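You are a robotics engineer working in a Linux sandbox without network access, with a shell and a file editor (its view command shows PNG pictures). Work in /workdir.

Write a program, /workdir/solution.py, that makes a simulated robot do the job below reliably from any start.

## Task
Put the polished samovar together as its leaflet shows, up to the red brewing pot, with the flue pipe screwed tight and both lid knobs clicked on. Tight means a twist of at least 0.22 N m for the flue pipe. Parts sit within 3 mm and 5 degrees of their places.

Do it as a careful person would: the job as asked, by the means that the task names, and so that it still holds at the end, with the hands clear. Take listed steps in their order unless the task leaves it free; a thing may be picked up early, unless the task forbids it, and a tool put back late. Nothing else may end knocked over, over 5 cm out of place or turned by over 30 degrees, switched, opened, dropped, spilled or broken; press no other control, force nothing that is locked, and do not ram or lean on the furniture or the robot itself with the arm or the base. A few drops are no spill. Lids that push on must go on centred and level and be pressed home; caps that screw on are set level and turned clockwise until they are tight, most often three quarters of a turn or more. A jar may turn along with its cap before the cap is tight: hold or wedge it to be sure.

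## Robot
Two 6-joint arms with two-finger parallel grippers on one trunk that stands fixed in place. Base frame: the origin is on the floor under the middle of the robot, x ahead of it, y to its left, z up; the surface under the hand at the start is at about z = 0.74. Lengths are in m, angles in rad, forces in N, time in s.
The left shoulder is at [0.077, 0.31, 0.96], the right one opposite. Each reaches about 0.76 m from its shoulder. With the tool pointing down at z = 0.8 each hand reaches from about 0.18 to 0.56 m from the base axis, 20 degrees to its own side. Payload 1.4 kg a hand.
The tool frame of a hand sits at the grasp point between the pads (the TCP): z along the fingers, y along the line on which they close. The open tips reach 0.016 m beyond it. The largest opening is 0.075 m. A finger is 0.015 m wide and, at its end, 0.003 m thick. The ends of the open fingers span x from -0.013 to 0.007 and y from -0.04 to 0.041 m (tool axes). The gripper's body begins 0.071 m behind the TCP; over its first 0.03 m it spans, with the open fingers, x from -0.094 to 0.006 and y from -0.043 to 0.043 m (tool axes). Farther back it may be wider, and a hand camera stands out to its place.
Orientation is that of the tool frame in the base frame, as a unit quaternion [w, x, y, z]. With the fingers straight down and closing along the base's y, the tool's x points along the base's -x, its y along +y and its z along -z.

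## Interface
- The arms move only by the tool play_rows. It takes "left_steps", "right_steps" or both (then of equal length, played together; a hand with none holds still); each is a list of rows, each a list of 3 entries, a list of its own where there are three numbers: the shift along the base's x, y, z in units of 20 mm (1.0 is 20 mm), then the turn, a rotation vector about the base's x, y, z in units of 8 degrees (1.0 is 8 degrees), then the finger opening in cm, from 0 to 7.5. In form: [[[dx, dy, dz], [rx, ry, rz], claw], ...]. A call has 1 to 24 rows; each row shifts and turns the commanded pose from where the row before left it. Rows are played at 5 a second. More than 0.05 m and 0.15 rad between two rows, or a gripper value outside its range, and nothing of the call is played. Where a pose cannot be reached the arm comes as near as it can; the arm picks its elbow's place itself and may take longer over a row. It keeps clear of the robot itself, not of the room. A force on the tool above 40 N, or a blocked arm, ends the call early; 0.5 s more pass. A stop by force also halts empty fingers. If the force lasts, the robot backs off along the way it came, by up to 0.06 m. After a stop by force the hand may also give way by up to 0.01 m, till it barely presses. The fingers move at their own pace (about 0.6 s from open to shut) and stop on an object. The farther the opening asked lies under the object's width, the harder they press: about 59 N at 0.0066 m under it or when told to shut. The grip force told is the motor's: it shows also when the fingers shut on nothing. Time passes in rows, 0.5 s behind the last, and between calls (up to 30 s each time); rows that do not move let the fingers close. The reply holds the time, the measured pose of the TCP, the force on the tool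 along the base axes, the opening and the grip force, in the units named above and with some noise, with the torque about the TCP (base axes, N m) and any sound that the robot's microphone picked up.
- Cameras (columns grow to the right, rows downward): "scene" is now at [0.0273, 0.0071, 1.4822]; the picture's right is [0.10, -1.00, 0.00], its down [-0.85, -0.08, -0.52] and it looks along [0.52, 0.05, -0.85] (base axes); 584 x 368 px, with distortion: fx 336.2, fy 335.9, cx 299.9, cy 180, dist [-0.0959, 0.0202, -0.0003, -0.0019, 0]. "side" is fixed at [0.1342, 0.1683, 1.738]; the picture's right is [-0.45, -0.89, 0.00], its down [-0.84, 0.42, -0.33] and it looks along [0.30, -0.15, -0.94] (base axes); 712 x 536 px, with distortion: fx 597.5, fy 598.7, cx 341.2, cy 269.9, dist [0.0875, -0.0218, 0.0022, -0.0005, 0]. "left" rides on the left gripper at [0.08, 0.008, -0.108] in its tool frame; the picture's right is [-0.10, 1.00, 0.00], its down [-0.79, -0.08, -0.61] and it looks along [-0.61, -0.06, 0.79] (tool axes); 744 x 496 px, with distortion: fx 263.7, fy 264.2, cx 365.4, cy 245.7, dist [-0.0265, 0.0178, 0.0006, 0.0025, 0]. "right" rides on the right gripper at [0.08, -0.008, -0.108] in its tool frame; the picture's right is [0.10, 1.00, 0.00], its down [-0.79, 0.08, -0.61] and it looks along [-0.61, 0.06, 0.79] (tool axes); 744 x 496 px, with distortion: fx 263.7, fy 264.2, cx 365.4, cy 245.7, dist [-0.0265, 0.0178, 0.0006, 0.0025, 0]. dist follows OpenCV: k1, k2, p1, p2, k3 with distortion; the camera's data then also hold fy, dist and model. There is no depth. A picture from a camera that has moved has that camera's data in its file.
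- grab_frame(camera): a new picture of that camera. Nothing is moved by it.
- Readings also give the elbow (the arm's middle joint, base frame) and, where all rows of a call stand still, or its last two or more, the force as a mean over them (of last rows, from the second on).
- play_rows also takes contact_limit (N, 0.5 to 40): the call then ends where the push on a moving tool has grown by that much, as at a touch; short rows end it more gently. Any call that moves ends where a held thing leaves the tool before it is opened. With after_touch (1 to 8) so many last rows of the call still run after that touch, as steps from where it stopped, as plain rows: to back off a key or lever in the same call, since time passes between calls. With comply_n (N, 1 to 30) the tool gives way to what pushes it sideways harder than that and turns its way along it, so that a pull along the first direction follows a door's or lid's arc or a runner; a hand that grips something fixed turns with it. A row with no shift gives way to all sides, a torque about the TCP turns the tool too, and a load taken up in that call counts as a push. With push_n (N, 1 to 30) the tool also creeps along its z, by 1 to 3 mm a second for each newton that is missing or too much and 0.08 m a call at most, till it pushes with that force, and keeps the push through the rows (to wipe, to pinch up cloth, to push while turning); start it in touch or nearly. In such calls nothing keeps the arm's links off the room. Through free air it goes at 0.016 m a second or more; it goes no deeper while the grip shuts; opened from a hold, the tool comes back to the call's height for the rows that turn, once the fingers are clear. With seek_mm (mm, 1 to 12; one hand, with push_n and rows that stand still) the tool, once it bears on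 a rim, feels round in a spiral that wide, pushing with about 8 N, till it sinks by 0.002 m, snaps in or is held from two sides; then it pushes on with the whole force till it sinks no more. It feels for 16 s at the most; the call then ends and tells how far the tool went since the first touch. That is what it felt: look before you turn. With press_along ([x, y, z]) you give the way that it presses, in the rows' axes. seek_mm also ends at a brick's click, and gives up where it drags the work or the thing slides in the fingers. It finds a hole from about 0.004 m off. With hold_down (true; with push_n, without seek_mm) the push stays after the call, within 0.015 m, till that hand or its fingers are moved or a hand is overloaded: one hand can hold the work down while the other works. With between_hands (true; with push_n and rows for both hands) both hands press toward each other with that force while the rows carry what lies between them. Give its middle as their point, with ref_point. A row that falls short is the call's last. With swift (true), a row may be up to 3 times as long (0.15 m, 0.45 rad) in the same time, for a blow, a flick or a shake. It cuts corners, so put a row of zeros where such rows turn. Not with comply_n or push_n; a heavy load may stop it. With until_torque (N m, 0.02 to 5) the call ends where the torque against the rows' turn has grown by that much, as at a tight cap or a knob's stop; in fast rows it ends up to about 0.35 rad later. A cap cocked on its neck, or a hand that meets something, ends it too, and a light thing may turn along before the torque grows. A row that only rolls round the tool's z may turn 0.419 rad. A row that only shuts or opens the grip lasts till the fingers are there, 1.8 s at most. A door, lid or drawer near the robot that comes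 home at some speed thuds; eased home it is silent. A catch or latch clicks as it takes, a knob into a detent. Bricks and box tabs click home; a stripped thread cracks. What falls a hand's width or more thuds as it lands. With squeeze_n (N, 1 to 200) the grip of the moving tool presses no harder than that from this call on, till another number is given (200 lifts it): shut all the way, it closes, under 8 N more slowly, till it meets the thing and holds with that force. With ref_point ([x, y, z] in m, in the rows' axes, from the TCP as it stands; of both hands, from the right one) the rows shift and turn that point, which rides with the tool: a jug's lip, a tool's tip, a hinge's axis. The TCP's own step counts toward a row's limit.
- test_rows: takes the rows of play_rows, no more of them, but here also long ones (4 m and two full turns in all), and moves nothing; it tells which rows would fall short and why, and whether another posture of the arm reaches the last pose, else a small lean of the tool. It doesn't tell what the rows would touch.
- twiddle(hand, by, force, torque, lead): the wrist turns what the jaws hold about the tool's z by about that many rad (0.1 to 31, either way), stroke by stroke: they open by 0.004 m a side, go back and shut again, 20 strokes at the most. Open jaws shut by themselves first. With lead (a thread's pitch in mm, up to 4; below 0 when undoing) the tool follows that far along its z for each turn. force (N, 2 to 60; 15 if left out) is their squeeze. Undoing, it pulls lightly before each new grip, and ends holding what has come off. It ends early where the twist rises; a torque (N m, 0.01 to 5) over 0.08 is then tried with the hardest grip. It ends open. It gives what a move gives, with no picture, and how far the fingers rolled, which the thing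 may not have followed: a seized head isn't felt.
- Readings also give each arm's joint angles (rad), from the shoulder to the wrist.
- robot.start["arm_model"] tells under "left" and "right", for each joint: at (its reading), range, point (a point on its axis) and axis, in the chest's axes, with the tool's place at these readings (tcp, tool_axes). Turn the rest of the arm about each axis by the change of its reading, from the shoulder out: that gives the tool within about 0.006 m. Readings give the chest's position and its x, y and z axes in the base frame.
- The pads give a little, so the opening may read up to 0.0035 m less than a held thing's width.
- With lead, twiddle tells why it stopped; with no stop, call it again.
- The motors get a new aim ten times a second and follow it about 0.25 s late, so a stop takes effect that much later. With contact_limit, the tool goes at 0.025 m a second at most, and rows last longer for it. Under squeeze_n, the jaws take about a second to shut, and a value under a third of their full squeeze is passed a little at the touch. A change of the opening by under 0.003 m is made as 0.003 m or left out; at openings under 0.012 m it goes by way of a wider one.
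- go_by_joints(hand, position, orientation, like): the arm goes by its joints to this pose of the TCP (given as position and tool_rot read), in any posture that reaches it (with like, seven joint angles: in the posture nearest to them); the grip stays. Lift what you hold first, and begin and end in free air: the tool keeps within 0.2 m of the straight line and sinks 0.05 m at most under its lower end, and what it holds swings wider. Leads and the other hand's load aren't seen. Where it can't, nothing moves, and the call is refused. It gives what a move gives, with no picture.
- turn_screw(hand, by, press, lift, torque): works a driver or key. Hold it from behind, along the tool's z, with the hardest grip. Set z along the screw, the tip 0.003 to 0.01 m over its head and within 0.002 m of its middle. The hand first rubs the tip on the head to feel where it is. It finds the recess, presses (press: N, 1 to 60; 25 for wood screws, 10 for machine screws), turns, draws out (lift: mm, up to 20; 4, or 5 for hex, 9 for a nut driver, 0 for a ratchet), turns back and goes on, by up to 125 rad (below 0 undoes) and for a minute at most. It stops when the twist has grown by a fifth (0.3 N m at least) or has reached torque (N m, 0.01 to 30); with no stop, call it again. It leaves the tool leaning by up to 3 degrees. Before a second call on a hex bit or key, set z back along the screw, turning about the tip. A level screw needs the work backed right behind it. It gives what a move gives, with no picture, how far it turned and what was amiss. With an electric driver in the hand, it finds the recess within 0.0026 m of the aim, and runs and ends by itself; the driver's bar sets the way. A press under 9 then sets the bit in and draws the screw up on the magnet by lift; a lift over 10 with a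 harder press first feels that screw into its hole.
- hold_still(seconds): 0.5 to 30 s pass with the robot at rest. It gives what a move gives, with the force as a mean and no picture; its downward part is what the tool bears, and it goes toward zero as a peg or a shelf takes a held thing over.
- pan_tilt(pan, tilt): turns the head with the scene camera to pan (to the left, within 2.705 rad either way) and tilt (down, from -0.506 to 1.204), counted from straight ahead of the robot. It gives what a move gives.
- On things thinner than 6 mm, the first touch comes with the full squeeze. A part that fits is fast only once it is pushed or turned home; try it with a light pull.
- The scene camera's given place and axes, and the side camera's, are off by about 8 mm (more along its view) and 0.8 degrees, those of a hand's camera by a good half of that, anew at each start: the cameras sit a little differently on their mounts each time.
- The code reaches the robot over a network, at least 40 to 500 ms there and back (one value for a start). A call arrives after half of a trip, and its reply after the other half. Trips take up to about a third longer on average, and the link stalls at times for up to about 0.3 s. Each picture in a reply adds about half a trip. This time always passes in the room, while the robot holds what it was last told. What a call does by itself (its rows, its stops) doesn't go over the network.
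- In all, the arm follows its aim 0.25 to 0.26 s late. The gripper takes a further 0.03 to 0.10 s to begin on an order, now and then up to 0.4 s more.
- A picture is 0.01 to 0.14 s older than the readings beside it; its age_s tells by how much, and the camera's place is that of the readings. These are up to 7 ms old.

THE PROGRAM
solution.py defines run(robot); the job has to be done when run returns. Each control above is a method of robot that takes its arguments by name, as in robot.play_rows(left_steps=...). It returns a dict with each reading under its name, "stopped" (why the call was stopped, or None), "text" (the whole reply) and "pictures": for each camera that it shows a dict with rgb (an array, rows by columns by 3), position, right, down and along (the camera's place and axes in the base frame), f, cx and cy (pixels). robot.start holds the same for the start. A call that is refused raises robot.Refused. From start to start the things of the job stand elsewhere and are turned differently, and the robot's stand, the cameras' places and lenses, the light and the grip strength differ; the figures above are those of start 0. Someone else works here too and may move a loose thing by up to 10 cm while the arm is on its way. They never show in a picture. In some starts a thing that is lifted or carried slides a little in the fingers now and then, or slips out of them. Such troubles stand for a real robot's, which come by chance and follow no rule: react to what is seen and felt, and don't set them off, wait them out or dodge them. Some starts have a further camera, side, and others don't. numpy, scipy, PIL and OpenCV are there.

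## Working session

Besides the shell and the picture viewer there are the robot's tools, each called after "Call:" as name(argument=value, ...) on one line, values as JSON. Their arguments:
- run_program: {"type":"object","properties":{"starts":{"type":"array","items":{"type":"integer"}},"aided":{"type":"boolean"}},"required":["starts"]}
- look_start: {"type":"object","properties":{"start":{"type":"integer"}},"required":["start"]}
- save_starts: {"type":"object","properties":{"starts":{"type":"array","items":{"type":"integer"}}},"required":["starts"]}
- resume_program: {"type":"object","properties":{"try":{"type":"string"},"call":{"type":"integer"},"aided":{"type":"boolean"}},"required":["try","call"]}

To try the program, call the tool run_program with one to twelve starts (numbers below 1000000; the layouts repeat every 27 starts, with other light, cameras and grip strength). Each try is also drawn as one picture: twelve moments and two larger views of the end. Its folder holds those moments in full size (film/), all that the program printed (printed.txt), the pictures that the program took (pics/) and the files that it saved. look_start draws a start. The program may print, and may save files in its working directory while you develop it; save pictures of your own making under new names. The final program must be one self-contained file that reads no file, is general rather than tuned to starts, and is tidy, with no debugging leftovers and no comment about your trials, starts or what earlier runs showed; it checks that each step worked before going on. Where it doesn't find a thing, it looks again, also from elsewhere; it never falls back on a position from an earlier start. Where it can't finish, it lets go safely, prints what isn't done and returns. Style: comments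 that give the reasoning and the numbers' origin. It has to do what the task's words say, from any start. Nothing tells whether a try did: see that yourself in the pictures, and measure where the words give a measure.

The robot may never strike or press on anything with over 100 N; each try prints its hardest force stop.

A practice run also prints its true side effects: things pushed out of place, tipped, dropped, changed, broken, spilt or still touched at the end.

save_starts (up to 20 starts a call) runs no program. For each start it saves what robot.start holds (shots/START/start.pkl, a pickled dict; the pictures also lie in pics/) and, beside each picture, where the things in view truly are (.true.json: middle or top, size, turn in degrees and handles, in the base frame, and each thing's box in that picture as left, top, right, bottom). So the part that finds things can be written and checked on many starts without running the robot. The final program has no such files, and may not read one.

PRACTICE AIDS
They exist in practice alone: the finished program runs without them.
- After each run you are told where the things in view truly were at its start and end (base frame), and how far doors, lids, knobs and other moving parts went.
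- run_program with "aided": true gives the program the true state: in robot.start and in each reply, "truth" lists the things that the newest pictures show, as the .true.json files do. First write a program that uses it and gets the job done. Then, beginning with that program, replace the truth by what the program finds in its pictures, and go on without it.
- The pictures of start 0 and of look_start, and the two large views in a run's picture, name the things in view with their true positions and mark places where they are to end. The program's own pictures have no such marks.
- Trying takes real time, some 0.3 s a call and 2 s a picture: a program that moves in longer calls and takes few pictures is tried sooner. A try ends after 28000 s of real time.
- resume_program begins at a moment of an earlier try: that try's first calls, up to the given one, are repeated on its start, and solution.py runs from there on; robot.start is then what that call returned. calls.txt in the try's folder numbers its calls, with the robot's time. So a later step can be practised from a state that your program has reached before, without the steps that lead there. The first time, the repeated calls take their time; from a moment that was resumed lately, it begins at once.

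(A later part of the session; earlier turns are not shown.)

```bash
cd /workdir && cat src/f_world.py src/g_motion.py src/h_parts.py
```

```text
# ----------------------------------------------------------------------------
# What is known of the scene. One Kalman filter holds the arms' and cameras'
# calibration together with the parts' poses, so that a hand's place relative to
# a part is known to a fraction of a millimetre though neither is in the room.
# ----------------------------------------------------------------------------

def spread(shift_mm, turn_deg):
    """Six standard deviations, from one or three of each kind."""
    return np.concatenate([np.broadcast_to(shift_mm, 3) * MM, np.broadcast_to(turn_deg, 3) * DEG])


class Body:
    """Something whose pose relative to a parent is estimated. Without a parent it is in the room."""

    def __init__(self, world, parent, local, doubt=None, shape=None):
        self.world, self.parent, self.local, self.shape = world, parent, local, shape
        self.slot = None if doubt is None else world.enrol(self, doubt)

    def pose(self):
        return self.parent.pose() @ self.local if self.parent else self.local

    def sensitivity(self):
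        """How the pose changes with each number that the filter estimates."""
        out = (adjoint(inverse(self.local)) @ self.parent.sensitivity() if self.parent
               else np.zeros((6, len(self.world.cov))))
        if self.slot:
            out[:, self.slot] += np.eye(6)
        return out

    def correct(self, step):
        self.local = nudged(self.local, step)

    def rides_on(self, other):
        return self is other or bool(self.parent and self.parent.rides_on(other))


class Linkage(Body):
    """An arm. Its true tool pose follows from the motors' readings and from `local`: the error of
    its base (6), the joints' offsets (6), their sag under gravity (3) and their present play (6)."""

    PLAY = np.array([0.07, 0.08, 0.08, 0.12, 0.12, 0.2]) * DEG
    BACKLASH = 0.15 * DEG  # of the first joint, either way; gravity takes up that of the others

    def __init__(self, world, side, start):
        doubt = np.concatenate([spread(12, 0.8), np.array([1, 1, 1, 3.5, 3, 3]) * DEG,
                                np.array([0.05, 0.12, 0.3]) * DEG, self.PLAY])
        super().__init__(world, None, np.zeros(21), doubt)
        self.side, self.load, self.q = side, 0.0, joints_read(side, start)
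        self.fingers = {sign: Body(world, self, pose(), shape=FINGERS[sign]) for sign in FINGERS}
        self.read(start)
        self.mount = inverse(forward(side, self.q)) @ Picture(start["pictures"][side]).told
        self.camera = Body(world, self, self.mount, spread((3, 3, 6), 0.45))
        self.q_seen = self.q

    def read(self, reply):
        w, x, y, z = reply[self.side + "_tool_rot"]
        self.read_pose(pose(Rotation.from_quat([x, y, z, w]).as_matrix(), reply[self.side + "_position"]))
        self.width = reply[self.side + "_grip_width"]
        for sign, finger in self.fingers.items():
            finger.local = pose(at=sign * self.width / 2 * EY)

    def read_pose(self, T):
        q = joints_for(self.side, T)
        q[0] = np.clip(self.q[0], q[0] - self.BACKLASH, q[0] + self.BACKLASH)
        self.q = q
        self.torques = gravity_torques(chain(self.side, self.q), self.load)
        self.correct(0)

    def correct(self, step):
        self.local = self.local + step
        root = pose(at=shoulder(self.side))
        self.base = nudged(root, self.local[:6]) @ inverse(root)
        self.frames = self.frames_at(self.q, self.torques)

    def offsets(self, torques):
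        return self.local[6:12] + self.local[15:] + np.r_[0, self.local[12:15], 0, 0] * torques

    def frames_at(self, q, torques=None):
        offsets = self.offsets(self.torques if torques is None else torques)
        return [self.base @ T for T in chain(self.side, q + offsets)]

    def posture(self, T):
        """The readings at which the tool truly is at T."""
        return joints_for(self.side, inverse(self.base) @ T) - self.offsets(self.torques)

    def pose(self):
        return self.frames[-1]

    def sensitivity(self):
        out, joints = np.zeros((6, len(self.world.cov))), jacobian(self.frames)
        out[:, self.slot] = np.hstack([adjoint(inverse(self.pose()) @ self.base @ pose(at=shoulder(self.side))),
                                       joints, joints[:, 1:4] * self.torques[1:4], joints])
        return out

    def renew_play(self):
        """A joint that has moved since the last picture sits elsewhere in its play."""
        moved = np.abs(self.q - self.q_seen)
        kept = np.exp(-moved / 0.03 - moved.max() / 0.3)
        index = np.arange(self.slot.stop - 6, self.slot.stop)
        cov = self.world.cov
        cov[index] *= kept[:, None]
        cov[:, index] *= kept
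        cov[index, index] += (1 - kept ** 2) * self.PLAY ** 2
        self.correct(np.r_[np.zeros(15), (kept - 1) * self.local[15:]])
        self.q_seen = self.q

    def shapes(self, stalk=True):
        tool = self.pose()
        return ([(PALM, tool)] + [(CAMERA_STALK, tool)] * stalk
                + [(shape, self.frames[j]) for j, shape in LIMB_SHAPES])


class World:
    def __init__(self):
        self.cov = np.zeros((0, 0))
        self.bodies, self.arms, self.things = [], [], []
        self.clutter = []  # clouds of points that stand for things outside the job

    def enrol(self, body, doubt):
        known = len(self.cov)
        self.cov = np.pad(self.cov, (0, len(doubt)))
        self.cov[known:, known:] = np.diag(np.square(doubt))
        self.bodies.append(body)
        return slice(known, len(self.cov))

    def correct(self, step):
        for body in self.bodies:
            body.correct(step[body.slot])

    def relation(self, base, body):
        """The pose of `body` in the frame of `base` (None: the room), and its sensitivity."""
        if base is None:
            return body.pose(), body.sensitivity()
        T = inverse(base.pose()) @ body.pose()
        return T, body.sensitivity() - adjoint(inverse(T)) @ base.sensitivity()

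    def doubt(self, base, body):
        H = self.relation(base, body)[1]
        return np.sqrt(np.diag(H @ self.cov @ H.T))

    def attach(self, body, parent):
        """From now on `body` moves with `parent`; what is known of it is kept."""
        local, H = self.relation(parent, body)
        F = np.eye(len(self.cov))
        F[body.slot] = H
        self.cov = F @ self.cov @ F.T
        body.parent, body.local = parent, local

    def loosen(self, body, doubt, about=None):
        """Allows for `body` having moved by `doubt`, in the axes of the pose `about`."""
        A = np.eye(6) if about is None else adjoint(inverse(body.pose()) @ about)
        self.cov[body.slot, body.slot] += A * np.square(doubt) @ A.T

    def reset(self, body, parent, local, doubt, about=None):
        """Forgets what was known of `body`."""
        body.parent, body.local = parent, local
        self.cov[body.slot], self.cov[:, body.slot] = 0, 0
        self.loosen(body, doubt, about)

    def insist(self, base, body, T, doubt, about):
        """Takes it as measured that `body` is at T, relative to `base`, within `doubt` in the axes of `about`."""
        A = adjoint(inverse(about) @ body.pose())
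        H = A @ self.relation(base, body)[1]
        gain = np.linalg.solve(H @ self.cov @ H.T + np.diag(np.square(doubt)), H @ self.cov).T
        self.correct(gain @ A @ change_between(body.pose(), T))
        self.shrink(gain @ H @ self.cov)

    def shrink(self, by):
        self.cov = self.cov - (by + by.T) / 2

    def placed(self, camera, first=None):
        """Every shape that `camera` may see, with its pose."""
        bodies = [thing for thing in self.things if thing.found]
        bodies += [finger for arm in self.arms for finger in arm.fingers.values()]
        bodies = [first] * bool(first) + [body for body in bodies if body is not first]
        return ([(body.shape, body.pose()) for body in bodies] + [(TRUNK, pose())]
                + [item for arm in self.arms for item in arm.shapes(stalk=camera is not arm.camera)])

    def outline(self, picture, body):
        return Outline(picture, picture.camera.pose(), self.placed(picture.camera, body))

    def state(self):
        return self.cov.copy(), [(body.parent, body.local) for body in self.bodies]

    def restore(self, state):
        self.cov = state[0].copy()
        for body, (parent, local) in zip(self.bodies, state[1]):
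            body.parent, body.local = parent, local
        for arm in self.arms:
            arm.correct(0)

    def sight(self, pictures, body, guesses=(lambda: 0,)):
        """Fits `body` to some pictures and, if it fits, corrects the estimate. Each of `guesses` changes
        what is assumed beforehand, and returns by how much better the fit has to be to make up for it.
        Gives the fit's quality, 0 to 1, or None if too little of the body is in view to tell."""
        before, best = self.state(), (-np.inf, None, None)
        for guess in guesses:
            handicap = guess()
            qualities, weights = np.array([self._fit(picture, body) for picture in pictures]).T
            if weights.any() and (quality := np.average(qualities, weights=weights)) - handicap > best[0]:
                best = quality - handicap, quality, self.state()
            self.restore(before)
        if best[1] is not None and best[1] > FITS:
            self.restore(best[2])
        return best[1]

    def _fit(self, picture, body):
        """The quality of the fit to one picture, and how much it counts."""
        camera, outline = picture.camera, self.outline(picture, body)
        if len(outline.pixels) < 12:
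            return 0, 0
        seen_as, H = self.relation(camera, body)
        prior, total = H @ self.cov @ H.T + 1e-12 * np.eye(6), np.zeros(len(self.cov))

        # Far from its expected place, a body is first looked for as a whole.
        middle = outline.local.mean(0)
        moves = [picture.project(apply(nudged(seen_as, 1e-5 * e), middle)) for e in np.eye(7, 6)]
        A = (np.array(moves[:6]) - moves[6]).T / 1e-5
        left = prior
        if np.trace(A @ prior @ A.T) > 2 ** 2:
            weight = np.linalg.inv(A @ prior @ A.T + 0.3 * np.eye(2))
            total = self.cov @ H.T @ A.T @ weight @ outline.best_shift(picture, A @ prior @ A.T)
            left = prior - prior @ A.T @ weight @ A @ prior
            self.correct(total)
            outline = None
        J = (outline or self.outline(picture, body)).jacobian
        blur = np.clip(1.5 * np.sqrt(np.sum(J @ left * J) / max(len(J), 1)), 1.4, 5)

        while blur > 0.5:
            outline = outline or self.outline(picture, body)
            if len(outline.pixels) < 12:
                return 0, 0
            # Three more unknowns take up what all edges share: a shift and a swelling, in pixels.
            J = np.column_stack([outline.jacobian, outline.normals, outline.outward])
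            H = self.relation(camera, body)[1]
            stiff = np.diag(np.r_[np.zeros(6), 1 / 0.15 ** 2, 1 / 0.15 ** 2, 1 / 0.2 ** 2])
            stiff[:6, :6] = np.linalg.inv(H @ self.cov @ H.T + 1e-12 * np.eye(6))
            offsets, weights = outline.candidates(picture, 2.5 * blur + 1.5)
            now = fit = np.r_[H @ total, 0, 0, 0]
            # Edges are good to about 0.45 px, the shapes to 0.2 mm, and errors are alike over some 12 px.
            variance = (0.45 ** 2 + np.square(0.2 * MM * length(J[:, :3]))) * 12 / outline.spacing
            for tolerance in np.repeat([blur, max(0.7 * blur, 0.6)], 4):
                found, sure = matched(offsets, weights, J @ (fit - now), tolerance)
                w = sure * np.where(outline.signed, 1, 0.4) / variance
                information = stiff + J.T * w @ J
                fit = np.linalg.solve(information, J.T @ (w * (found + J @ now)))
            gain = self.cov @ H.T @ stiff[:6, :6]
            self.correct(gain @ fit[:6] - total)
            total = gain @ fit[:6]
            telling = np.where(outline.signed, 1, 0.25)
            blur, outline = blur / 2, None
        odd = fit[:6] @ stiff[:6, :6] @ fit[:6]
        learnt = np.linalg.inv(stiff[:6, :6]) - np.linalg.inv(information)[:6, :6]
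        self.shrink(gain @ learnt @ gain.T)
        return np.average(sure, weights=telling) * ramp(odd, 90, 40), np.sqrt(telling.sum())


FITS = 0.45  # a part that is where it is thought to be shows about 0.7 of its edges


# ----------------------------------------------------------------------------
# Moving an arm
# ----------------------------------------------------------------------------

class Setback(Exception):
    """A step has not worked; it may be tried again."""


class Arm(Linkage):
    # The joints are springs (N m / rad), and friction holds them this far (rad) behind their command.
    STIFFNESS = np.array([80, 80, 80, 10, 10, 10])
    FRICTION = np.array([0.007, 0.015, 0.008, 0.005, 0.005, 0.005])

    def __init__(self, robot, world, side):
        super().__init__(world, side, robot.start)
        world.arms.append(self)
        self.robot, self.reply = robot, robot.start
        self.command, self.sent = self.q, forward(side, self.q)
        self.lag = np.array([self.FRICTION, -self.FRICTION])  # as learnt, for each way of turning
        self.opening = 75 * MM
        self.held = self.grip = None
        self.heard = ""

    def take_in(self, reply):
        self.reply = reply
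        self.heard += str(reply.get("heard") or "")
        for arm in self.world.arms:
            arm.read(reply)

    def send(self, postures, **options):
        """Commands these postures, one a row."""
        for first in range(0, len(postures), 24):
            rows = []
            for self.command in postures[first:first + 24]:
                # The robot rounds each row, so they are rounded here and the rest is carried on.
                T = forward(self.side, self.command)
                shift = (T - self.sent)[:3, 3].round(4)
                turn = vector_of(T[:3, :3] @ self.sent[:3, :3].T).round(3)
                self.sent = pose(rot_of(turn) @ self.sent[:3, :3], self.sent[:3, 3] + shift)
                rows.append([(shift / 0.02).tolist(), (turn / (8 * DEG)).tolist(),
                             float(np.clip(100 * self.opening, 0, 7.5))])
            self.take_in(self.robot.play_rows(**{self.side + "_steps": rows}, **options))
            if why := self.reply["stopped"]:
                self.resume()
                raise Setback(why)

    def resume(self):
        """Rows are relative, so after a stop the command is made a known pose again."""
        self.command = self.q + self.yield_to(self.q)
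        self.sent = forward(self.side, self.command)
        x, y, z, w = Rotation.from_matrix(self.sent[:3, :3]).as_quat().tolist()
        try:
            self.take_in(self.robot.go_by_joints(
                hand=self.side, position=self.sent[:3, 3].tolist(), orientation=[w, x, y, z],
                like=self.reply[self.side + "_joint angles"]))
        except self.robot.Refused:
            pass  # the stop has left the command near the tool, and the lag that is learnt takes up the rest

    def yield_to(self, q, push=0.0):
        """How far the joints give way under the load, and when it is pressed down with `push` N."""
        frames = self.frames_at(q)
        up, wrench = frames[-1][2, :3], np.zeros(6)
        if self.held:
            for force, spot in ((9.81 * self.load, self.held.shape.centre), (-push, np.zeros(3))):
                wrench += force * np.r_[up, np.cross(apply(self.held.local, spot), up)]
        return jacobian(frames).T @ wrench / self.STIFFNESS

    def follow(self, postures, pace, push=0.0, learn=False, **options):
        """Goes through the postures at `pace` m a row, leading each joint by its friction."""
        way = np.vstack([self.q, postures])
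        turning = np.clip(np.diff(way, axis=0) / 1.5e-3, -1, 1)
        aims = [q + self.yield_to(q, push) + self.lag[0] * (1 + t) / 2 + self.lag[1] * (1 - t) / 2
                for q, t in zip(way[1:], turning)]
        aims = np.clip(aims, JOINT_LOW - [0, 0, 0.1, 0, 0, 0], JOINT_HIGH)
        self.send(paced(self.side, np.vstack([self.command, aims]), pace), **options)
        if learn:
            self.lag += 0.5 * np.clip(way[-1] - self.q, -0.015, 0.015) * [turning[-1] == 1, turning[-1] == -1]
            self.lag = np.clip(self.lag, -0.04, 0.04)

    def line(self, A, B):
        """Postures along the straight way of the tool from A to B."""
        shift, turn = (B - A)[:3, 3], vector_of(B[:3, :3] @ A[:3, :3].T)
        shares = np.linspace(0, 1, int(max(length(shift) / 0.015, length(turn) / 0.1)) + 2)[1:]
        return [self.posture(pose(rot_of(s * turn) @ A[:3, :3], A[:3, 3] + s * shift)) for s in shares]

    def glide(self, T, pace=8 * MM, **options):
        """Moves the tool straight to T."""
        postures = self.line(self.pose(), T)
        if slack(postures[-1]) < -0.03:
            raise Setback("the hand cannot reach there")
        self.follow(postures, pace, **options)

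    def settle(self, T, within=0.6 * MM, tries=4):
        """Moves the tool straight to T in free air, and again until it is there."""
        spot = self.held.local[:, 3] if self.held else [0, 0, 0, 1]
        for _ in range(tries):
            self.glide(T, learn=True)
            if length((T - self.pose()) @ spot * [1, 1, 0.35, 0]) < within:
                break

    def set_opening(self, opening, step=75 * MM):
        """Moves the fingers, by `step` at a time."""
        for self.opening in np.linspace(self.opening, opening, int(abs(opening - self.opening) / step) + 2)[1:]:
            self.send([self.command])

    def bear_down(self, push):
        """Rests the held thing where it is, and presses on it with `push` N."""
        self.follow([self.q], 5 * MM, push=9.81 * self.load + push)


def refined(postures, step):
    return np.vstack([postures[:1]] + [np.linspace(a, b, int(np.abs(b - a).max() / step) + 2)[1:]
                                       for a, b in zip(postures, postures[1:])])


def paced(side, postures, pace):
    """One posture a row, along straight lines in joint space."""
    fine = refined(postures, 0.04)
    tools = [forward(side, q) for q in fine]
    steps = np.array([change_between(A, B) for A, B in zip(tools, tools[1:])])
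    rows = np.r_[0, np.maximum(length(steps[:, :3]) / pace, length(steps[:, 3:]) / 0.105).cumsum()]
    # Start and stop gently; the fastest row is then 1.3 times the mean, still under 0.15 rad.
    share = np.linspace(0, 1, int(rows[-1]) + 2)[1:]
    marks = rows[-1] * (share - 0.3 * np.sin(2 * np.pi * share) / (2 * np.pi))
    return np.column_stack([np.interp(marks, rows, joint) for joint in fine.T])


# ----------------------------------------------------------------------------
# The parts, and the ways in which each can be held
# ----------------------------------------------------------------------------

TURNS = 24  # directions round a part's axis that are tried
PAD = np.array([-1, 0, 7]) * MM  # the middle of a fingertip's pad, in the tool's frame
TIP_CORNERS = np.array([[6.4, 0, 15.4], [-5, 0, 15.4]]) * MM


def turned(T, steps):
    return T @ pose(rot_z(2 * np.pi * steps / TURNS))


class Grip:
    """A way of holding a part; lengths in mm, angles in degrees. The fingers close along the part's y
    and are tilted about it by `tilt`, camera down. On a part that stands their tips end at `height`.
    On one that lies they cross its axis at `height` and end `past` beyond it. `sides` are the steps
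    by which the grip may be turned round the part; fingers that come `askew` turn the part as they shut."""

    def __init__(self, tilt, width, opening, height, past=None, aside=0, sides=range(TURNS), askew=0, cost=0,
                 axes=np.eye(3)):
        rot = rot_y(-tilt * DEG) @ DOWN
        corners = (TIP_CORNERS - PAD) @ rot.T / MM
        pad = ((0, aside, height - corners[:, 2].min()) if past is None
               else (np.sign(tilt) * (past - (np.sign(tilt) * corners[:, 0]).max()), aside, height))
        self.tools = [turned(pose(), side) @ pose(axes) @ pose(rot, np.array(pad) * MM - rot @ PAD) for side in sides]
        self.askew = pose(rot_z(askew * DEG))
        self.width, self.opening, self.cost = width * MM, opening * MM, cost + abs(askew) / 12


def grips(*size, tilts=(-30, -15, 0, 12, 24, 34, 41, 47, 52), **options):
    return [Grip(tilt, *size, **options) for tilt in tilts]


ACROSS = (0, TURNS // 2)
NEARLY_ACROSS = [side + step for side in ACROSS for step in range(-3, 4)]
ALONG = [square + tilt for square in (-90, 90) for tilt in (-35, -18, 0, 15, 28, 38, 43, 47)]
PIPE_END = Grip(0, 34, 56, 112)


@dataclasses.dataclass(eq=False)
class Kind:
    name: str
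    shape: Shape
    kg: float = 0
    fold: int = TURNS  # how often it looks the same in a full turn
    grips: list = ()
    rests: tuple = (0,)  # the tilts about its x (degrees) in which it can lie on the table, the usual one first

    def on_table(self, T, x=0.0, y=0.0):
        """The pose, turned as T, in which it rests on the table with its middle at (x, y)."""
        middle, lowest = apply(T, self.shape.centre), apply(T, self.shape.skin)[:, 2].min()
        return shifted(T, [x - middle[0], y - middle[1], TABLE_Z - lowest])

    def ways_to_lie(self, rest):
        """Poses on the table, turned by steps that move its far end by about 15 mm."""
        T = self.on_table(pose(rot_x(rest * DEG)))
        if rest % 180 == 0 and self.fold == TURNS or self in (FOOT, LID):  # their pads and pins hardly show
            return [T]
        span = 0.9 if self is LEAFLET else 2 * np.pi / (1 if rest else self.fold)
        reach = length(apply(T, self.shape.skin)[:, :2]).max()
        return [pose(rot_z(yaw)) @ T for yaw in np.linspace(-span / 2, span / 2, int(span * reach / 0.018) + 4, False)]

    def alike(self, T):
        """The poses that cannot be told from T."""
        ends = (T, T @ pose(rot_x(np.pi))) if self is HANDLE else (T,)
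        return [turned(end, steps) for end in ends for steps in range(0, TURNS, TURNS // self.fold)]


FOOT = Kind("foot", foot_shape(), 1.0, 4, grips(9.4, 35, 50))  # by its stud
RING = Kind("vent ring", ring_shape(), 0.04, TURNS, grips(54, 75, 5))
URN = Kind("urn", urn_shape(), 0.38, 1, [  # by its wall, away from the brackets
    grip for aside in (-58, 58) for grip in grips(4.5, 30, 90, tilts=(0, 15, 30), aside=aside, sides=NEARLY_ACROSS)])
PIPE = Kind("flue pipe", pipe_shape(), 0.13, TURNS, grips(34, 48, 112, past=7, tilts=(45, 58, 70, 82)) + [
    grip for height in (24, 68, 112) for grip in grips(34, 44, height, past=6, tilts=ALONG, cost=abs(height - 68) / 80)],
    (90, 0, 180))
HANDLE = Kind("handle", handle_shape(), 0.01, TURNS, [  # by its middle, or by the ends of its pins
    *grips(17, 26, 0, past=6, tilts=ALONG),
    *(Grip(0, 54, 66, -6.5, axes=rot_x(way * np.pi / 2), cost=1.5) for way in (-1, 1))], (90,))
KEY = Kind("tap key", key_shape(), 0.02, 2, [  # by the faces of its bow or, less well, by its edges
    *(grip for askew in (0, -15, 15, -30, 30) for grip in grips(4.5, 34, 28, sides=ACROSS, askew=askew)),
    *grips(31.4, 48, 27, sides=(5, 6, 7, 17, 18, 19), cost=2)])
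LID = Kind("lid", lid_shape(), 0.13, 2, grips(44, 58, 18))  # by its collar
KNOB = Kind("lid knob", knob_shape(), 0.005, TURNS, grips(18, 30, 3.5))
CROWN = Kind("crown", crown_shape(), 0.05, TURNS, grips(60, 75, 12))
POT = Kind("brewing pot", pot_shape(), 0.1, 1, grips(72, 75, 18, sides=NEARLY_ACROSS))
CAP = Kind("brewing pot lid", cap_shape(), 0.02, TURNS, grips(15, 34, 16))  # by its knob
HOLDER = Kind("polishing holder", holder_shape(), fold=1)
LEAFLET = Kind("leaflet", leaflet_shape(), fold=1)


class Thing(Body):
    def __init__(self, world, kind):
        super().__init__(world, None, pose(), np.zeros(6), kind.shape)
        world.things.append(self)
        self.kind, self.found = kind, False

    def __str__(self):
        return "the " + self.kind.name

    def middle(self):
        return apply(self.pose(), self.shape.centre)

    def skin(self):
        return apply(self.pose(), self.shape.skin)

    def group(self):
        """Itself and all that it carries, the largest first."""
        return sorted((thing for thing in self.world.things if thing.rides_on(self)), key=lambda t: -t.shape.radius)
```

```bash
cd /workdir && cat src/i_space.py src/j_a_search.py src/j_eyes.py src/k_work.py
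```

```text
# ----------------------------------------------------------------------------
# Keeping clear of things, and finding a way between them
# ----------------------------------------------------------------------------

REACH_SLACK = 0.07  # rad kept from the joints' ends, for friction, load and corrections
WAY_CLEARANCE = 20 * MM  # a moving hand trails its command by 10 mm and more
TIGHTEST = 2.6 * MM  # skins that cross have points nearer than this


@functools.cache
def hand_balls(opening):
    """Points on a hand, and a margin for each that grows with its distance from the tips."""
    points = np.vstack([PALM.skin, CAMERA_STALK.skin]
                       + [shape.skin + sign * opening / 2 * EY for sign, shape in FINGERS.items()])
    points = np.vstack([thinned(points[(low < points[:, 2]) & (points[:, 2] <= high)], cell * MM)
                        for low, high, cell in ((-0.008, 1, 4), (-0.04, -0.008, 9), (-1, -0.04, 17))])
    return np.column_stack([points, np.minimum(0.07 * (0.0154 - points[:, 2]), 8 * MM)])


@functools.cache
def limb_balls():
    return [(joint, np.column_stack([np.linspace(a, b, int(length(np.subtract(b, a)) / 25) + 2)]) * MM, r * MM)
            for joint, a, b, r in LIMBS if joint > 1]


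class Space:
    """What one arm has to keep clear of, as a cloud of points."""

    def __init__(self, arm, but=(), also=(), other_arm=True):
        self.arm = arm
        clouds = [TRUNK.skin, *also] + [thing.skin() for thing in arm.world.things
                                        if thing.found and thing not in but and thing is not arm.held]
        for other in arm.world.arms:
            if other_arm and other is not arm:
                clouds += [apply(T, shape.skin) for shape, T in other.shapes()]
                clouds += [apply(finger.pose(), finger.shape.skin) for finger in other.fingers.values()]
        self.tree = cKDTree(np.vstack(clouds + arm.world.clutter), balanced_tree=False, compact_nodes=False)

    def gaps(self, q, opening, within, load=None):
        """Clearance of each point of the arm, and of the thing `load` in its hand, up to `within`."""
        frames, hand = self.arm.frames_at(q), hand_balls(round(opening, 3))
        groups = [(apply(frames[-1], hand[:, :3]), hand[:, 3])]
        groups += [(apply(frames[joint], points), radius) for joint, points, radius in limb_balls()]
        if load:
            groups.append((apply(frames[-1] @ load.local, load.shape.coarse_skin), 0))
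        gaps = [np.minimum(self.tree.query(points, distance_upper_bound=within + np.max(margin))[0],
                           points[:, 2] - TABLE_Z + 1 * MM) - margin for points, margin in groups]
        return np.minimum(np.concatenate(gaps), within)

    def gap(self, q):
        arm = self.arm
        return self.gaps(q, arm.width if arm.held else arm.opening, 40 * MM, arm.held).min()

    def detours(self, ends):
        """Postures to try on the way: first some above its two ends, then ever wilder mixes of those."""
        arm, known = self.arm, list(ends)
        # Higher up, the hand may have to draw back, or to lean back about what it holds.
        for up, (back, lean), q in itertools.product((0.04, 0.1, 0.18), ((0, 0), (0.07, 0), (0.03, 0.45)), ends):
            T, (out, across, _) = arm.frames_at(q)[-1], rot_z(q[0]).T
            pivot = pose(at=(T @ arm.held.local if arm.held else T)[:3, 3])
            above = arm.posture(shifted(pivot, up * EZ - back * out) @ pose(rot_of(-lean * across)) @ inverse(pivot) @ T)
            if slack(above) > REACH_SLACK:
                known.append(above)
                yield above
        dice = np.random.default_rng(0)
        for wildness in np.linspace(0.1, 0.5, 400):
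            one, other = dice.choice(known, 2)
            yield np.clip(dice.normal(one + (other - one) * dice.random(6).round(), wildness),
                          JOINT_LOW + REACH_SLACK, JOINT_HIGH - REACH_SLACK)

    def way_to(self, goal):
        """Postures that lead the arm to `goal`. A tree of clear legs grows from each end till they meet."""
        ends = [self.arm.q, goal]
        # The ends lie near things, so less room is asked for there.
        at_ends = np.array([min(gap, 0.6 * gap) - 1.5 * MM for gap in map(self.gap, ends)])

        def toward(start, end):
            """The last clear posture on the straight way from `start` to `end`."""
            whole, done, last = sweep(end - start), 0, start
            while done < whole:
                q = start + (end - start) * done / whole
                need = min(clearance, *(at_ends + 0.08 * sweep(ends - q)))
                if (spare := self.gap(q) - need) < 0:
                    return last
                done, last = done + spare + max(need, 6 * MM), q
            return end

        def nearest(tree, q):
            return min(tree, key=lambda way: sweep(way[-1] - q))

        for clearance in (WAY_CLEARANCE, WAY_CLEARANCE / 3):
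            trees = [[end] for end in ends[:1]], [[end] for end in ends[1:]]
            for aim, k in itertools.product([goal, *self.detours(ends)], (0, 1)):
                branch = nearest(trees[k], aim)
                if sweep((q := toward(branch[-1], aim)) - branch[-1]) < 10 * MM and q is not goal:
                    continue
                trees[k].append(branch := branch + [q])
                other = nearest(trees[1 - k], q)
                if toward(q, other[-1]) is other[-1]:
                    rest, way = (branch + other[::-1])[::1 - 2 * k], []
                    while len(rest) > 1:  # leaves out the corners that can be cut
                        rest = rest[next(i for i in range(len(rest) - 1, 0, -1)
                                         if i == 1 or toward(rest[0], rest[i]) is rest[i]):]
                        way.append(rest[0])
                    return way
        raise Setback(f"the {self.arm.side} arm finds no clear way")


def sweep(change):
    """About how far (m) the farthest point of an arm moves when its joints change by so much."""
    return length(change * [0.55, 0.55, 0.4, 0.3, 0.22, 0.16])


# ----------------------------------------------------------------------------
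# Choosing the hand and the grip for a move
# ----------------------------------------------------------------------------

HOVER = 40 * MM  # from this far above a hand takes its first look


def way_in(tool):
    """The fingers come from as nearly above as they can without sweeping sideways."""
    return unit(EZ - tool[2, 1] * tool[:3, 1])


def workable(tool):
    """The fingers point downward, and close along a line that is not too steep."""
    return tool[2, 2] < 0 and abs(tool[2, 1]) < 0.55


def effort(space, tool, opening, rise):
    """How awkward it is to work with the tool at this pose, and to rise from it."""
    low = space.arm.posture(tool)
    if slack(low) < REACH_SLACK:
        return np.inf
    high = space.arm.posture(shifted(tool, rise * way_in(tool)))
    if slack(high) < REACH_SLACK:
        return np.inf
    gaps = space.gaps(low, opening, 20 * MM)
    for q in (high, (low + high) / 2):
        if gaps.min() > TIGHTEST:
            gaps = np.minimum(gaps, space.gaps(q, opening, 20 * MM))
    if gaps.min() <= TIGHTEST:
        return np.inf
    # A nearly straight elbow magnifies the motors' jitter; a leaning hand sees less well and
    # meets the part askew.
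    return (np.square(1 - gaps / (20 * MM)).sum() / 25 + 3 * ramp(min(low[2], high[2]), 1.3, 0.6) ** 2
            + ramp(min(slack(low), slack(high)), 0.4, REACH_SLACK) + 0.1 * low[5] ** 2
            + 2 * (1 + tool[2, 2]) + 6 * abs(tool[2, 1]))


@dataclasses.dataclass
class Move:
    cost: float = np.inf
    arm: Arm = None
    grip: Grip = None
    tool: np.ndarray = None  # in the thing's frame
    goal: np.ndarray = None

    def __bool__(self):
        return self.arm is not None


class Planner:
    """Weighs the ways of moving one thing."""

    def __init__(self, thing, grips=None, but=(), also=()):
        self.thing, self.grips = thing, grips or thing.kind.grips
        self.spaces = {arm: Space(arm, [thing, *but], also, other_arm=False) for arm in thing.world.arms}
        self.efforts = {}

    def effort(self, arm, tool, opening, rise):
        key = arm, (tool + 1e-7).round(4).tobytes(), opening, rise
        if key not in self.efforts:
            self.efforts[key] = effort(self.spaces[arm], tool, opening, rise)
        return self.efforts[key]

    def picks(self, start=None):
        """The ways of picking the thing up from the pose `start`, or from where it is, best first."""
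        if start is None:
            start, arm = self.thing.pose(), self.thing.parent
            if arm in self.spaces:
                return [Move(0, arm, arm.grip, inverse(self.thing.local))]
        picks = [Move(grip.cost + self.effort(arm, T, grip.opening, HOVER), arm, grip, tool)
                 for grip in self.grips for tool, T in zip(grip.tools, start @ grip.askew @ grip.tools)
                 if workable(T) for arm in self.spaces]
        return sorted((pick for pick in picks if pick.cost < np.inf), key=lambda pick: pick.cost)

    def pick_cost(self, start=None):
        return min((pick.cost for pick in self.picks(start)), default=np.inf)

    def best(self, picks, goals, rise=HOVER):
        """The easiest move that begins with one of `picks` and ends at one of the poses `goals`."""
        best = Move()
        for pick, goal in itertools.product(picks, goals):
            if pick.cost > best.cost - 0.05:
                break
            if workable(T := goal @ pick.tool):
                cost = pick.cost + self.effort(pick.arm, T, pick.grip.opening, rise)
                if cost < best.cost:
                    best = dataclasses.replace(pick, cost=cost, goal=goal)
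        return best


# ----------------------------------------------------------------------------
# Finding things on the table
# ----------------------------------------------------------------------------

CELL = 5 * MM
GRID = np.moveaxis(np.mgrid[0.1:1.0:CELL, -0.6:0.95:CELL], 0, -1)  # all that the arms can reach, and the leaflet


class Search:
    """A search of one picture for things that are missing."""

    def __init__(self, world, picture):
        self.world, self.picture = world, picture
        self.unexplained = picture.likeness.copy()
        self.pixels = picture.grid(2)
        self.rays = picture.rays(self.pixels + 0.5)
        self.explain(world.placed(picture.camera))

    def explain(self, placed):
        """Takes what these shapes account for out of the search."""
        camera, (x, y) = self.picture.camera.pose(), self.pixels.T
        _, finish, owner = cast(camera[:3, 3], self.rays @ camera[:3, :3].T, placed)
        explained = np.zeros(self.unexplained.shape[1:], np.float32)
        explained[y, x] = (owner >= 0) * np.where(finish == HAND, 1, ramp(self.picture.likeness[finish, y, x], 0, 0.5))
        explained[y, x] *= finish != WHITE
        self.unexplained *= 1 - cv2.dilate(explained, np.ones((4, 4)))

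    def plan_view(self, image, z):
        """The image as laid out on the level z, over GRID."""
        points = apply(inverse(self.picture.camera.pose()), np.dstack([GRID, np.full(GRID.shape[:2], z)]))
        pixels = self.picture.project(points)
        return sampled(image, pixels) * (self.picture.holds(pixels) & (points[..., 2] > 0.05))

    def spots(self, thing, rests, unlikely):
        """Poses in which `thing` matches the picture's colours, with their scores."""
        picture, camera = self.picture, self.picture.camera.pose()
        group = [(each.shape, inverse(thing.pose()) @ each.pose()) for each in thing.group()]
        others, mark = self.world.placed(picture.camera), group[0][0].exact[0]
        centre = apply(group[0][1], mark.centre)

        def match(T, at, reach):
            T = shifted(T, np.r_[at - apply(T, centre)[:2], 0])
            spot = apply(inverse(camera) @ T, centre)
            patch = Patch(picture, camera, [(shape, T @ local) for shape, local in group] + others, len(group))
            shifts = np.mgrid[-1:1:13j, -1:1:13j].reshape(2, -1).T * reach * picture.focal[0] / length(spot)
            scores = patch.scores(self.unexplained, shifts) * ramp(patch.area, 0, 25)
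            ray = picture.rays(picture.project(spot) + shifts[scores.argmax()]) @ camera[:3, :3].T
            return scores.max(), shifted(T, on_level(camera[:3, 3], ray, apply(T, centre)[2])[0] - apply(T, centre))

        # Where to begin: patches of its main finish that are of about its size.
        lies = [T for rest in rests for T in thing.kind.ways_to_lie(rest)]
        plan = self.plan_view(self.unexplained[np.bincount(np.ravel(mark.finish)).argmax()], apply(lies[0], centre)[2])
        size = min(mark.radius, 0.05) / CELL
        promise = cv2.GaussianBlur(plan, (0, 0), 0.45 * size) - 0.8 * cv2.GaussianBlur(plan, (0, 0), 1.3 * size)
        promise *= 1 - unlikely(GRID)
        for _ in range(6):
            if promise.max() < 0.04:
                return
            seed = GRID.reshape(-1, 2)[promise.argmax()]
            promise[length(GRID - seed) < 1.3 * mark.radius + 0.01] = 0
            _, T = max((match(T, seed, 0.6 * mark.radius + 5 * MM) for T in lies), key=lambda spot: spot[0])
            score, T = match(T, apply(T, centre)[:2], 8 * MM)
            yield score * (1 - unlikely(apply(T, centre)[:2])), T

    def find(self, thing, rests, unlikely):
        """Looks for `thing`. `unlikely(x, y)` tells, from 0 to 1, how odd it would be to find it there."""
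        world, camera = self.world, self.picture.camera
        spots = [spot for spot in self.spots(thing, rests, unlikely) if spot[0] > 0.3]
        # Foot and lid look alike, and so do ring and crown: a spot is left to the one that it suits better.
        for other in world.things:
            if not other.found and {thing.kind, other.kind} in ({FOOT, LID}, {RING, CROWN}):
                for rival, R in self.spots(other, [0], unlikely):
                    spots = [(score, T) for score, T in spots if score > rival or length((T - R)[:2, 3]) > 0.03]

        def guess(score, T):
            middle = pose(at=apply(T, thing.shape.centre))
            world.reset(thing, None, T, spread((30, 30, 0.3), (0.2, 0.2, 8)), middle)
            ray = pose(swing(EZ, (middle - camera.pose())[:3, 3] + 1e-9))
            world.insist(camera, thing, T, spread((2, 2, 999), 999), middle @ ray)
            return -score

        best = max((score for score, _ in spots), default=0)
        guesses = [functools.partial(guess, *spot) for spot in spots if spot[0] > best - 0.3]
        quality = world.sight([self.picture], thing.group()[0], guesses) or 0
        self.last = spots, quality
        if quality > FITS:
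            for each in thing.group():
                each.found = True
            self.explain([(each.shape, each.pose()) for each in thing.group()])


# ----------------------------------------------------------------------------
# Looking
# ----------------------------------------------------------------------------

class Eyes:
    def __init__(self, robot, world):
        self.robot, self.world = robot, world
        for arm in world.arms:
            picture = Picture(robot.start["pictures"][arm.side])
            for finger in arm.fingers.values():
                world.sight(picture, arm.camera, finger)

    def picture(self, arm):
        picture = Picture(self.robot.grab_frame(camera=arm.side)["pictures"][arm.side])
        arm.read_pose(picture.told @ inverse(arm.mount))
        arm.renew_play()
        return picture

    def look(self, arm, *wanted):
        world, picture, eye = self.world, self.picture(arm), arm.camera.pose()[:3, 3]
        if not arm.held:
            for finger in arm.fingers.values():
                world.sight(picture, arm.camera, finger)
        fits, marks = {}, 0
        for thing in sorted(world.things, key=lambda t: length(t.middle() - eye) / np.sqrt(t.shape.radius)):
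            if thing in wanted:
                if thing is arm.held:
                    slid = functools.partial(world.loosen, thing, spread((3, 0.7, 3), (2, 7, 2)), arm.pose() @ pose(at=PAD))
                else:
                    slid = functools.partial(world.loosen, thing, spread((5, 5, 0.1), (0.1, 0.1, 8)), pose(at=thing.pose()[:3, 3]))
                fits[thing] = world.sight(picture, arm.camera, thing, [slid])
            elif thing.found and marks < 3:
                fits[thing] = world.sight(picture, arm.camera, thing)
                marks += (fits[thing] or 0) > FITS
        return fits

    def check(self, arm, *wanted):
        fits = self.look(arm, *wanted)
        thing = wanted[-1]
        if (fits[thing] or 0) < FITS:
            if thing.parent is None:
                thing.found = False
                raise Setback(f"{thing} is not where it was")


# ----------------------------------------------------------------------------
# Picking and placing
# ----------------------------------------------------------------------------

PARKED = np.array([1.3, -0.1, 1.75, 1.2, 0, 0])  # out to the side, clear of the table and of the head's view


class Hands:
    def __init__(self, robot):
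        self.robot, self.world = robot, World()
        self.arms = [Arm(robot, self.world, side) for side in SIDES]
        self.eyes = Eyes(robot, self.world)

    def park(self, arm):
        parked = PARKED * [SIDES[arm.side], 1, 1, 1, 1, 1]
        if np.abs(arm.q - parked).max() > 0.15:
            arm.follow(Space(arm).way_to(parked), 35 * MM)

    def travel(self, arm, T):
        for other in self.arms:
            if other is not arm:
                self.park(other)
        goal = arm.posture(T)
        if slack(goal) < 0:
            raise Setback("the hand cannot reach there")
        arm.follow(Space(arm).way_to(goal), 25 * MM if arm.held else 35 * MM)

    def pick(self, thing, move):
        """Takes `thing`, unless it is in the hand already, and lifts it clear."""
        arm, grip = move.arm, move.grip
        if arm.held is thing:
            return

        def tool(height):
            T = thing.pose() @ grip.askew @ move.tool
            return shifted(T, height * way_in(T))

        # At this height the fingertips are still just above the thing.
        clear = ((thing.skin() @ way_in(tool(0))).max()
                 - (apply(tool(0), TIP_CORNERS) @ way_in(tool(0))).min() + 6 * MM)
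        arm.opening = grip.opening
        self.travel(arm, tool(HOVER))
        self.eyes.check(arm, thing)
        for _ in range(3):
            arm.settle(tool(clear), within=1.2 * MM, tries=3)
            self.eyes.check(arm, thing)
            if length((tool(clear) - arm.pose())[:2, 3]) < 2 * MM:
                break
        arm.settle(tool(0), within=1 * MM, tries=3)
        arm.set_opening(max(grip.width - 10 * MM, 0), step=8 * MM)
        arm.opening = 0
        if abs(arm.width + 1 * MM - grip.width) > 3 * MM:
            arm.set_opening(grip.opening)
            raise Setback(f"the fingers have not got hold of {thing}")
        self.take_hold(arm, thing, grip)
        thing.local = thing.local @ grip.askew
        self.rise(arm)
        self.eyes.check(arm, thing)

    def take_hold(self, arm, thing, grip):
        self.world.attach(thing, arm)
        self.world.loosen(thing, spread((0.4, 1.5, 0.4), (2.5, 1, 2.5)), arm.pose() @ pose(at=PAD))
        arm.held, arm.grip, arm.load = thing, grip, thing.kind.kg

    def let_go(self, arm, parent):
        thing = arm.held
        self.world.attach(thing, parent)
        self.world.loosen(thing, spread(1, 2))
        arm.held, arm.load = None, 0.0
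        arm.follow([arm.q], 5 * MM)  # without the load the arm would spring up
        arm.opening = arm.width
        arm.set_opening(arm.grip.opening, step=15 * MM)

    def rise(self, arm, by=HOVER):
        """Lifts the hand, as far as it has room."""
        for share in (1, 0.7, 0.4):
            T = shifted(arm.pose(), share * by * way_in(arm.pose()))
            if slack(arm.posture(T)) > 0.02:
                return arm.glide(T)

    def lower(self, arm, goal, onto=(), entry=0.0, proud=0.0):
        """Brings the held thing down to the pose `goal()`, on the things `onto` or on the table. It meets
        them `entry` m above that pose, and comes to rest `proud` m above it."""
        thing = arm.held

        def tool(height, aside=0):
            return shifted(goal(), height * EZ + aside) @ inverse(thing.local)

        def miss():
            return (thing.pose() - goal())[:3, 3]

        self.travel(arm, tool(entry + 20 * MM))
        self.eyes.check(arm, *onto, thing)
        for attempt in range(7):
            aside = min(attempt, 1) * 1.3 * MM * rot_z(2.4 * attempt) @ EX
            for _ in range(4):
                arm.settle(tool(entry + 5 * MM, aside), within=0.6 * MM if onto else 3 * MM)
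                self.eyes.check(arm, *onto, thing)
                if length((miss() - aside)[:2]) < 0.8 * MM or not onto:
                    break
            # The arm is soft, so a step that is blocked presses with a few newtons only.
            height, last = miss()[2], FAR
            while height > proud + 0.8 * MM and last - height > 1.5 * MM:
                arm.glide(tool(max(height - 7 * MM, proud - 1.5 * MM), aside), pace=3 * MM)
                height, last = miss()[2], height
            arm.bear_down(3)
            if miss()[2] > proud + 2 * MM:
                self.eyes.check(arm, *onto, thing)
            if miss()[2] < proud + 2.5 * MM:
                return
        raise Setback(f"{thing} does not go in")

    def click_on(self, arm):
        """Presses a knob ever harder till it snaps. Push fits take up to 25 N."""
        for push in range(8, 37, 4):
            if "snap" in arm.heard:
                break
            arm.bear_down(push)
        arm.bear_down(2)

    def screw_tight(self, arm, goal, onto):
        """Turns the pipe clockwise, stroke by stroke, till its twist is well over the 0.22 N m asked for."""
        pipe, twists = arm.held, []

        def rolled(T, angle):
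            axis = pose(at=goal()[:3, 3])
            return axis @ pose(rot_z(angle)) @ inverse(axis) @ T

        for _ in range(12):
            T, twist = arm.pose(), 0
            while slack(arm.posture(T := rolled(T, -0.12 if twist > 0.12 else -0.3))) > REACH_SLACK:
                # Pushing down starts the thread, and keeps the foot from turning on the table.
                T[2, 3] = arm.pose()[2, 3]
                arm.glide(T, push=12 if twist > 0.12 else 7)
                twists.append(arm.reply[arm.side + "_moment"][2])
                twist = twists[-1] - np.median(twists)  # less the wrist's own friction
                if twist > 0.38:
                    return arm.bear_down(2)
            self.let_go(arm, onto[0])
            back = [arm.pose()]
            while slack(arm.posture(T := rolled(back[-1], 0.15))) > REACH_SLACK:
                back.append(T)
            arm.follow([arm.posture(T) for T in back], 10 * MM)
            self.eyes.check(arm, *onto, pipe)
            turn = bearing(back[-1][:, 0]) - bearing(arm.grip.tools[0][:, 0])
            arm.settle(pose(rot_z(turn), np.r_[goal()[:2, 3], pipe.pose()[2, 3]]) @ arm.grip.tools[0], within=1 * MM)
            arm.set_opening(0)
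            self.take_hold(arm, pipe, arm.grip)
        raise Setback("the flue pipe does not get tight")
```

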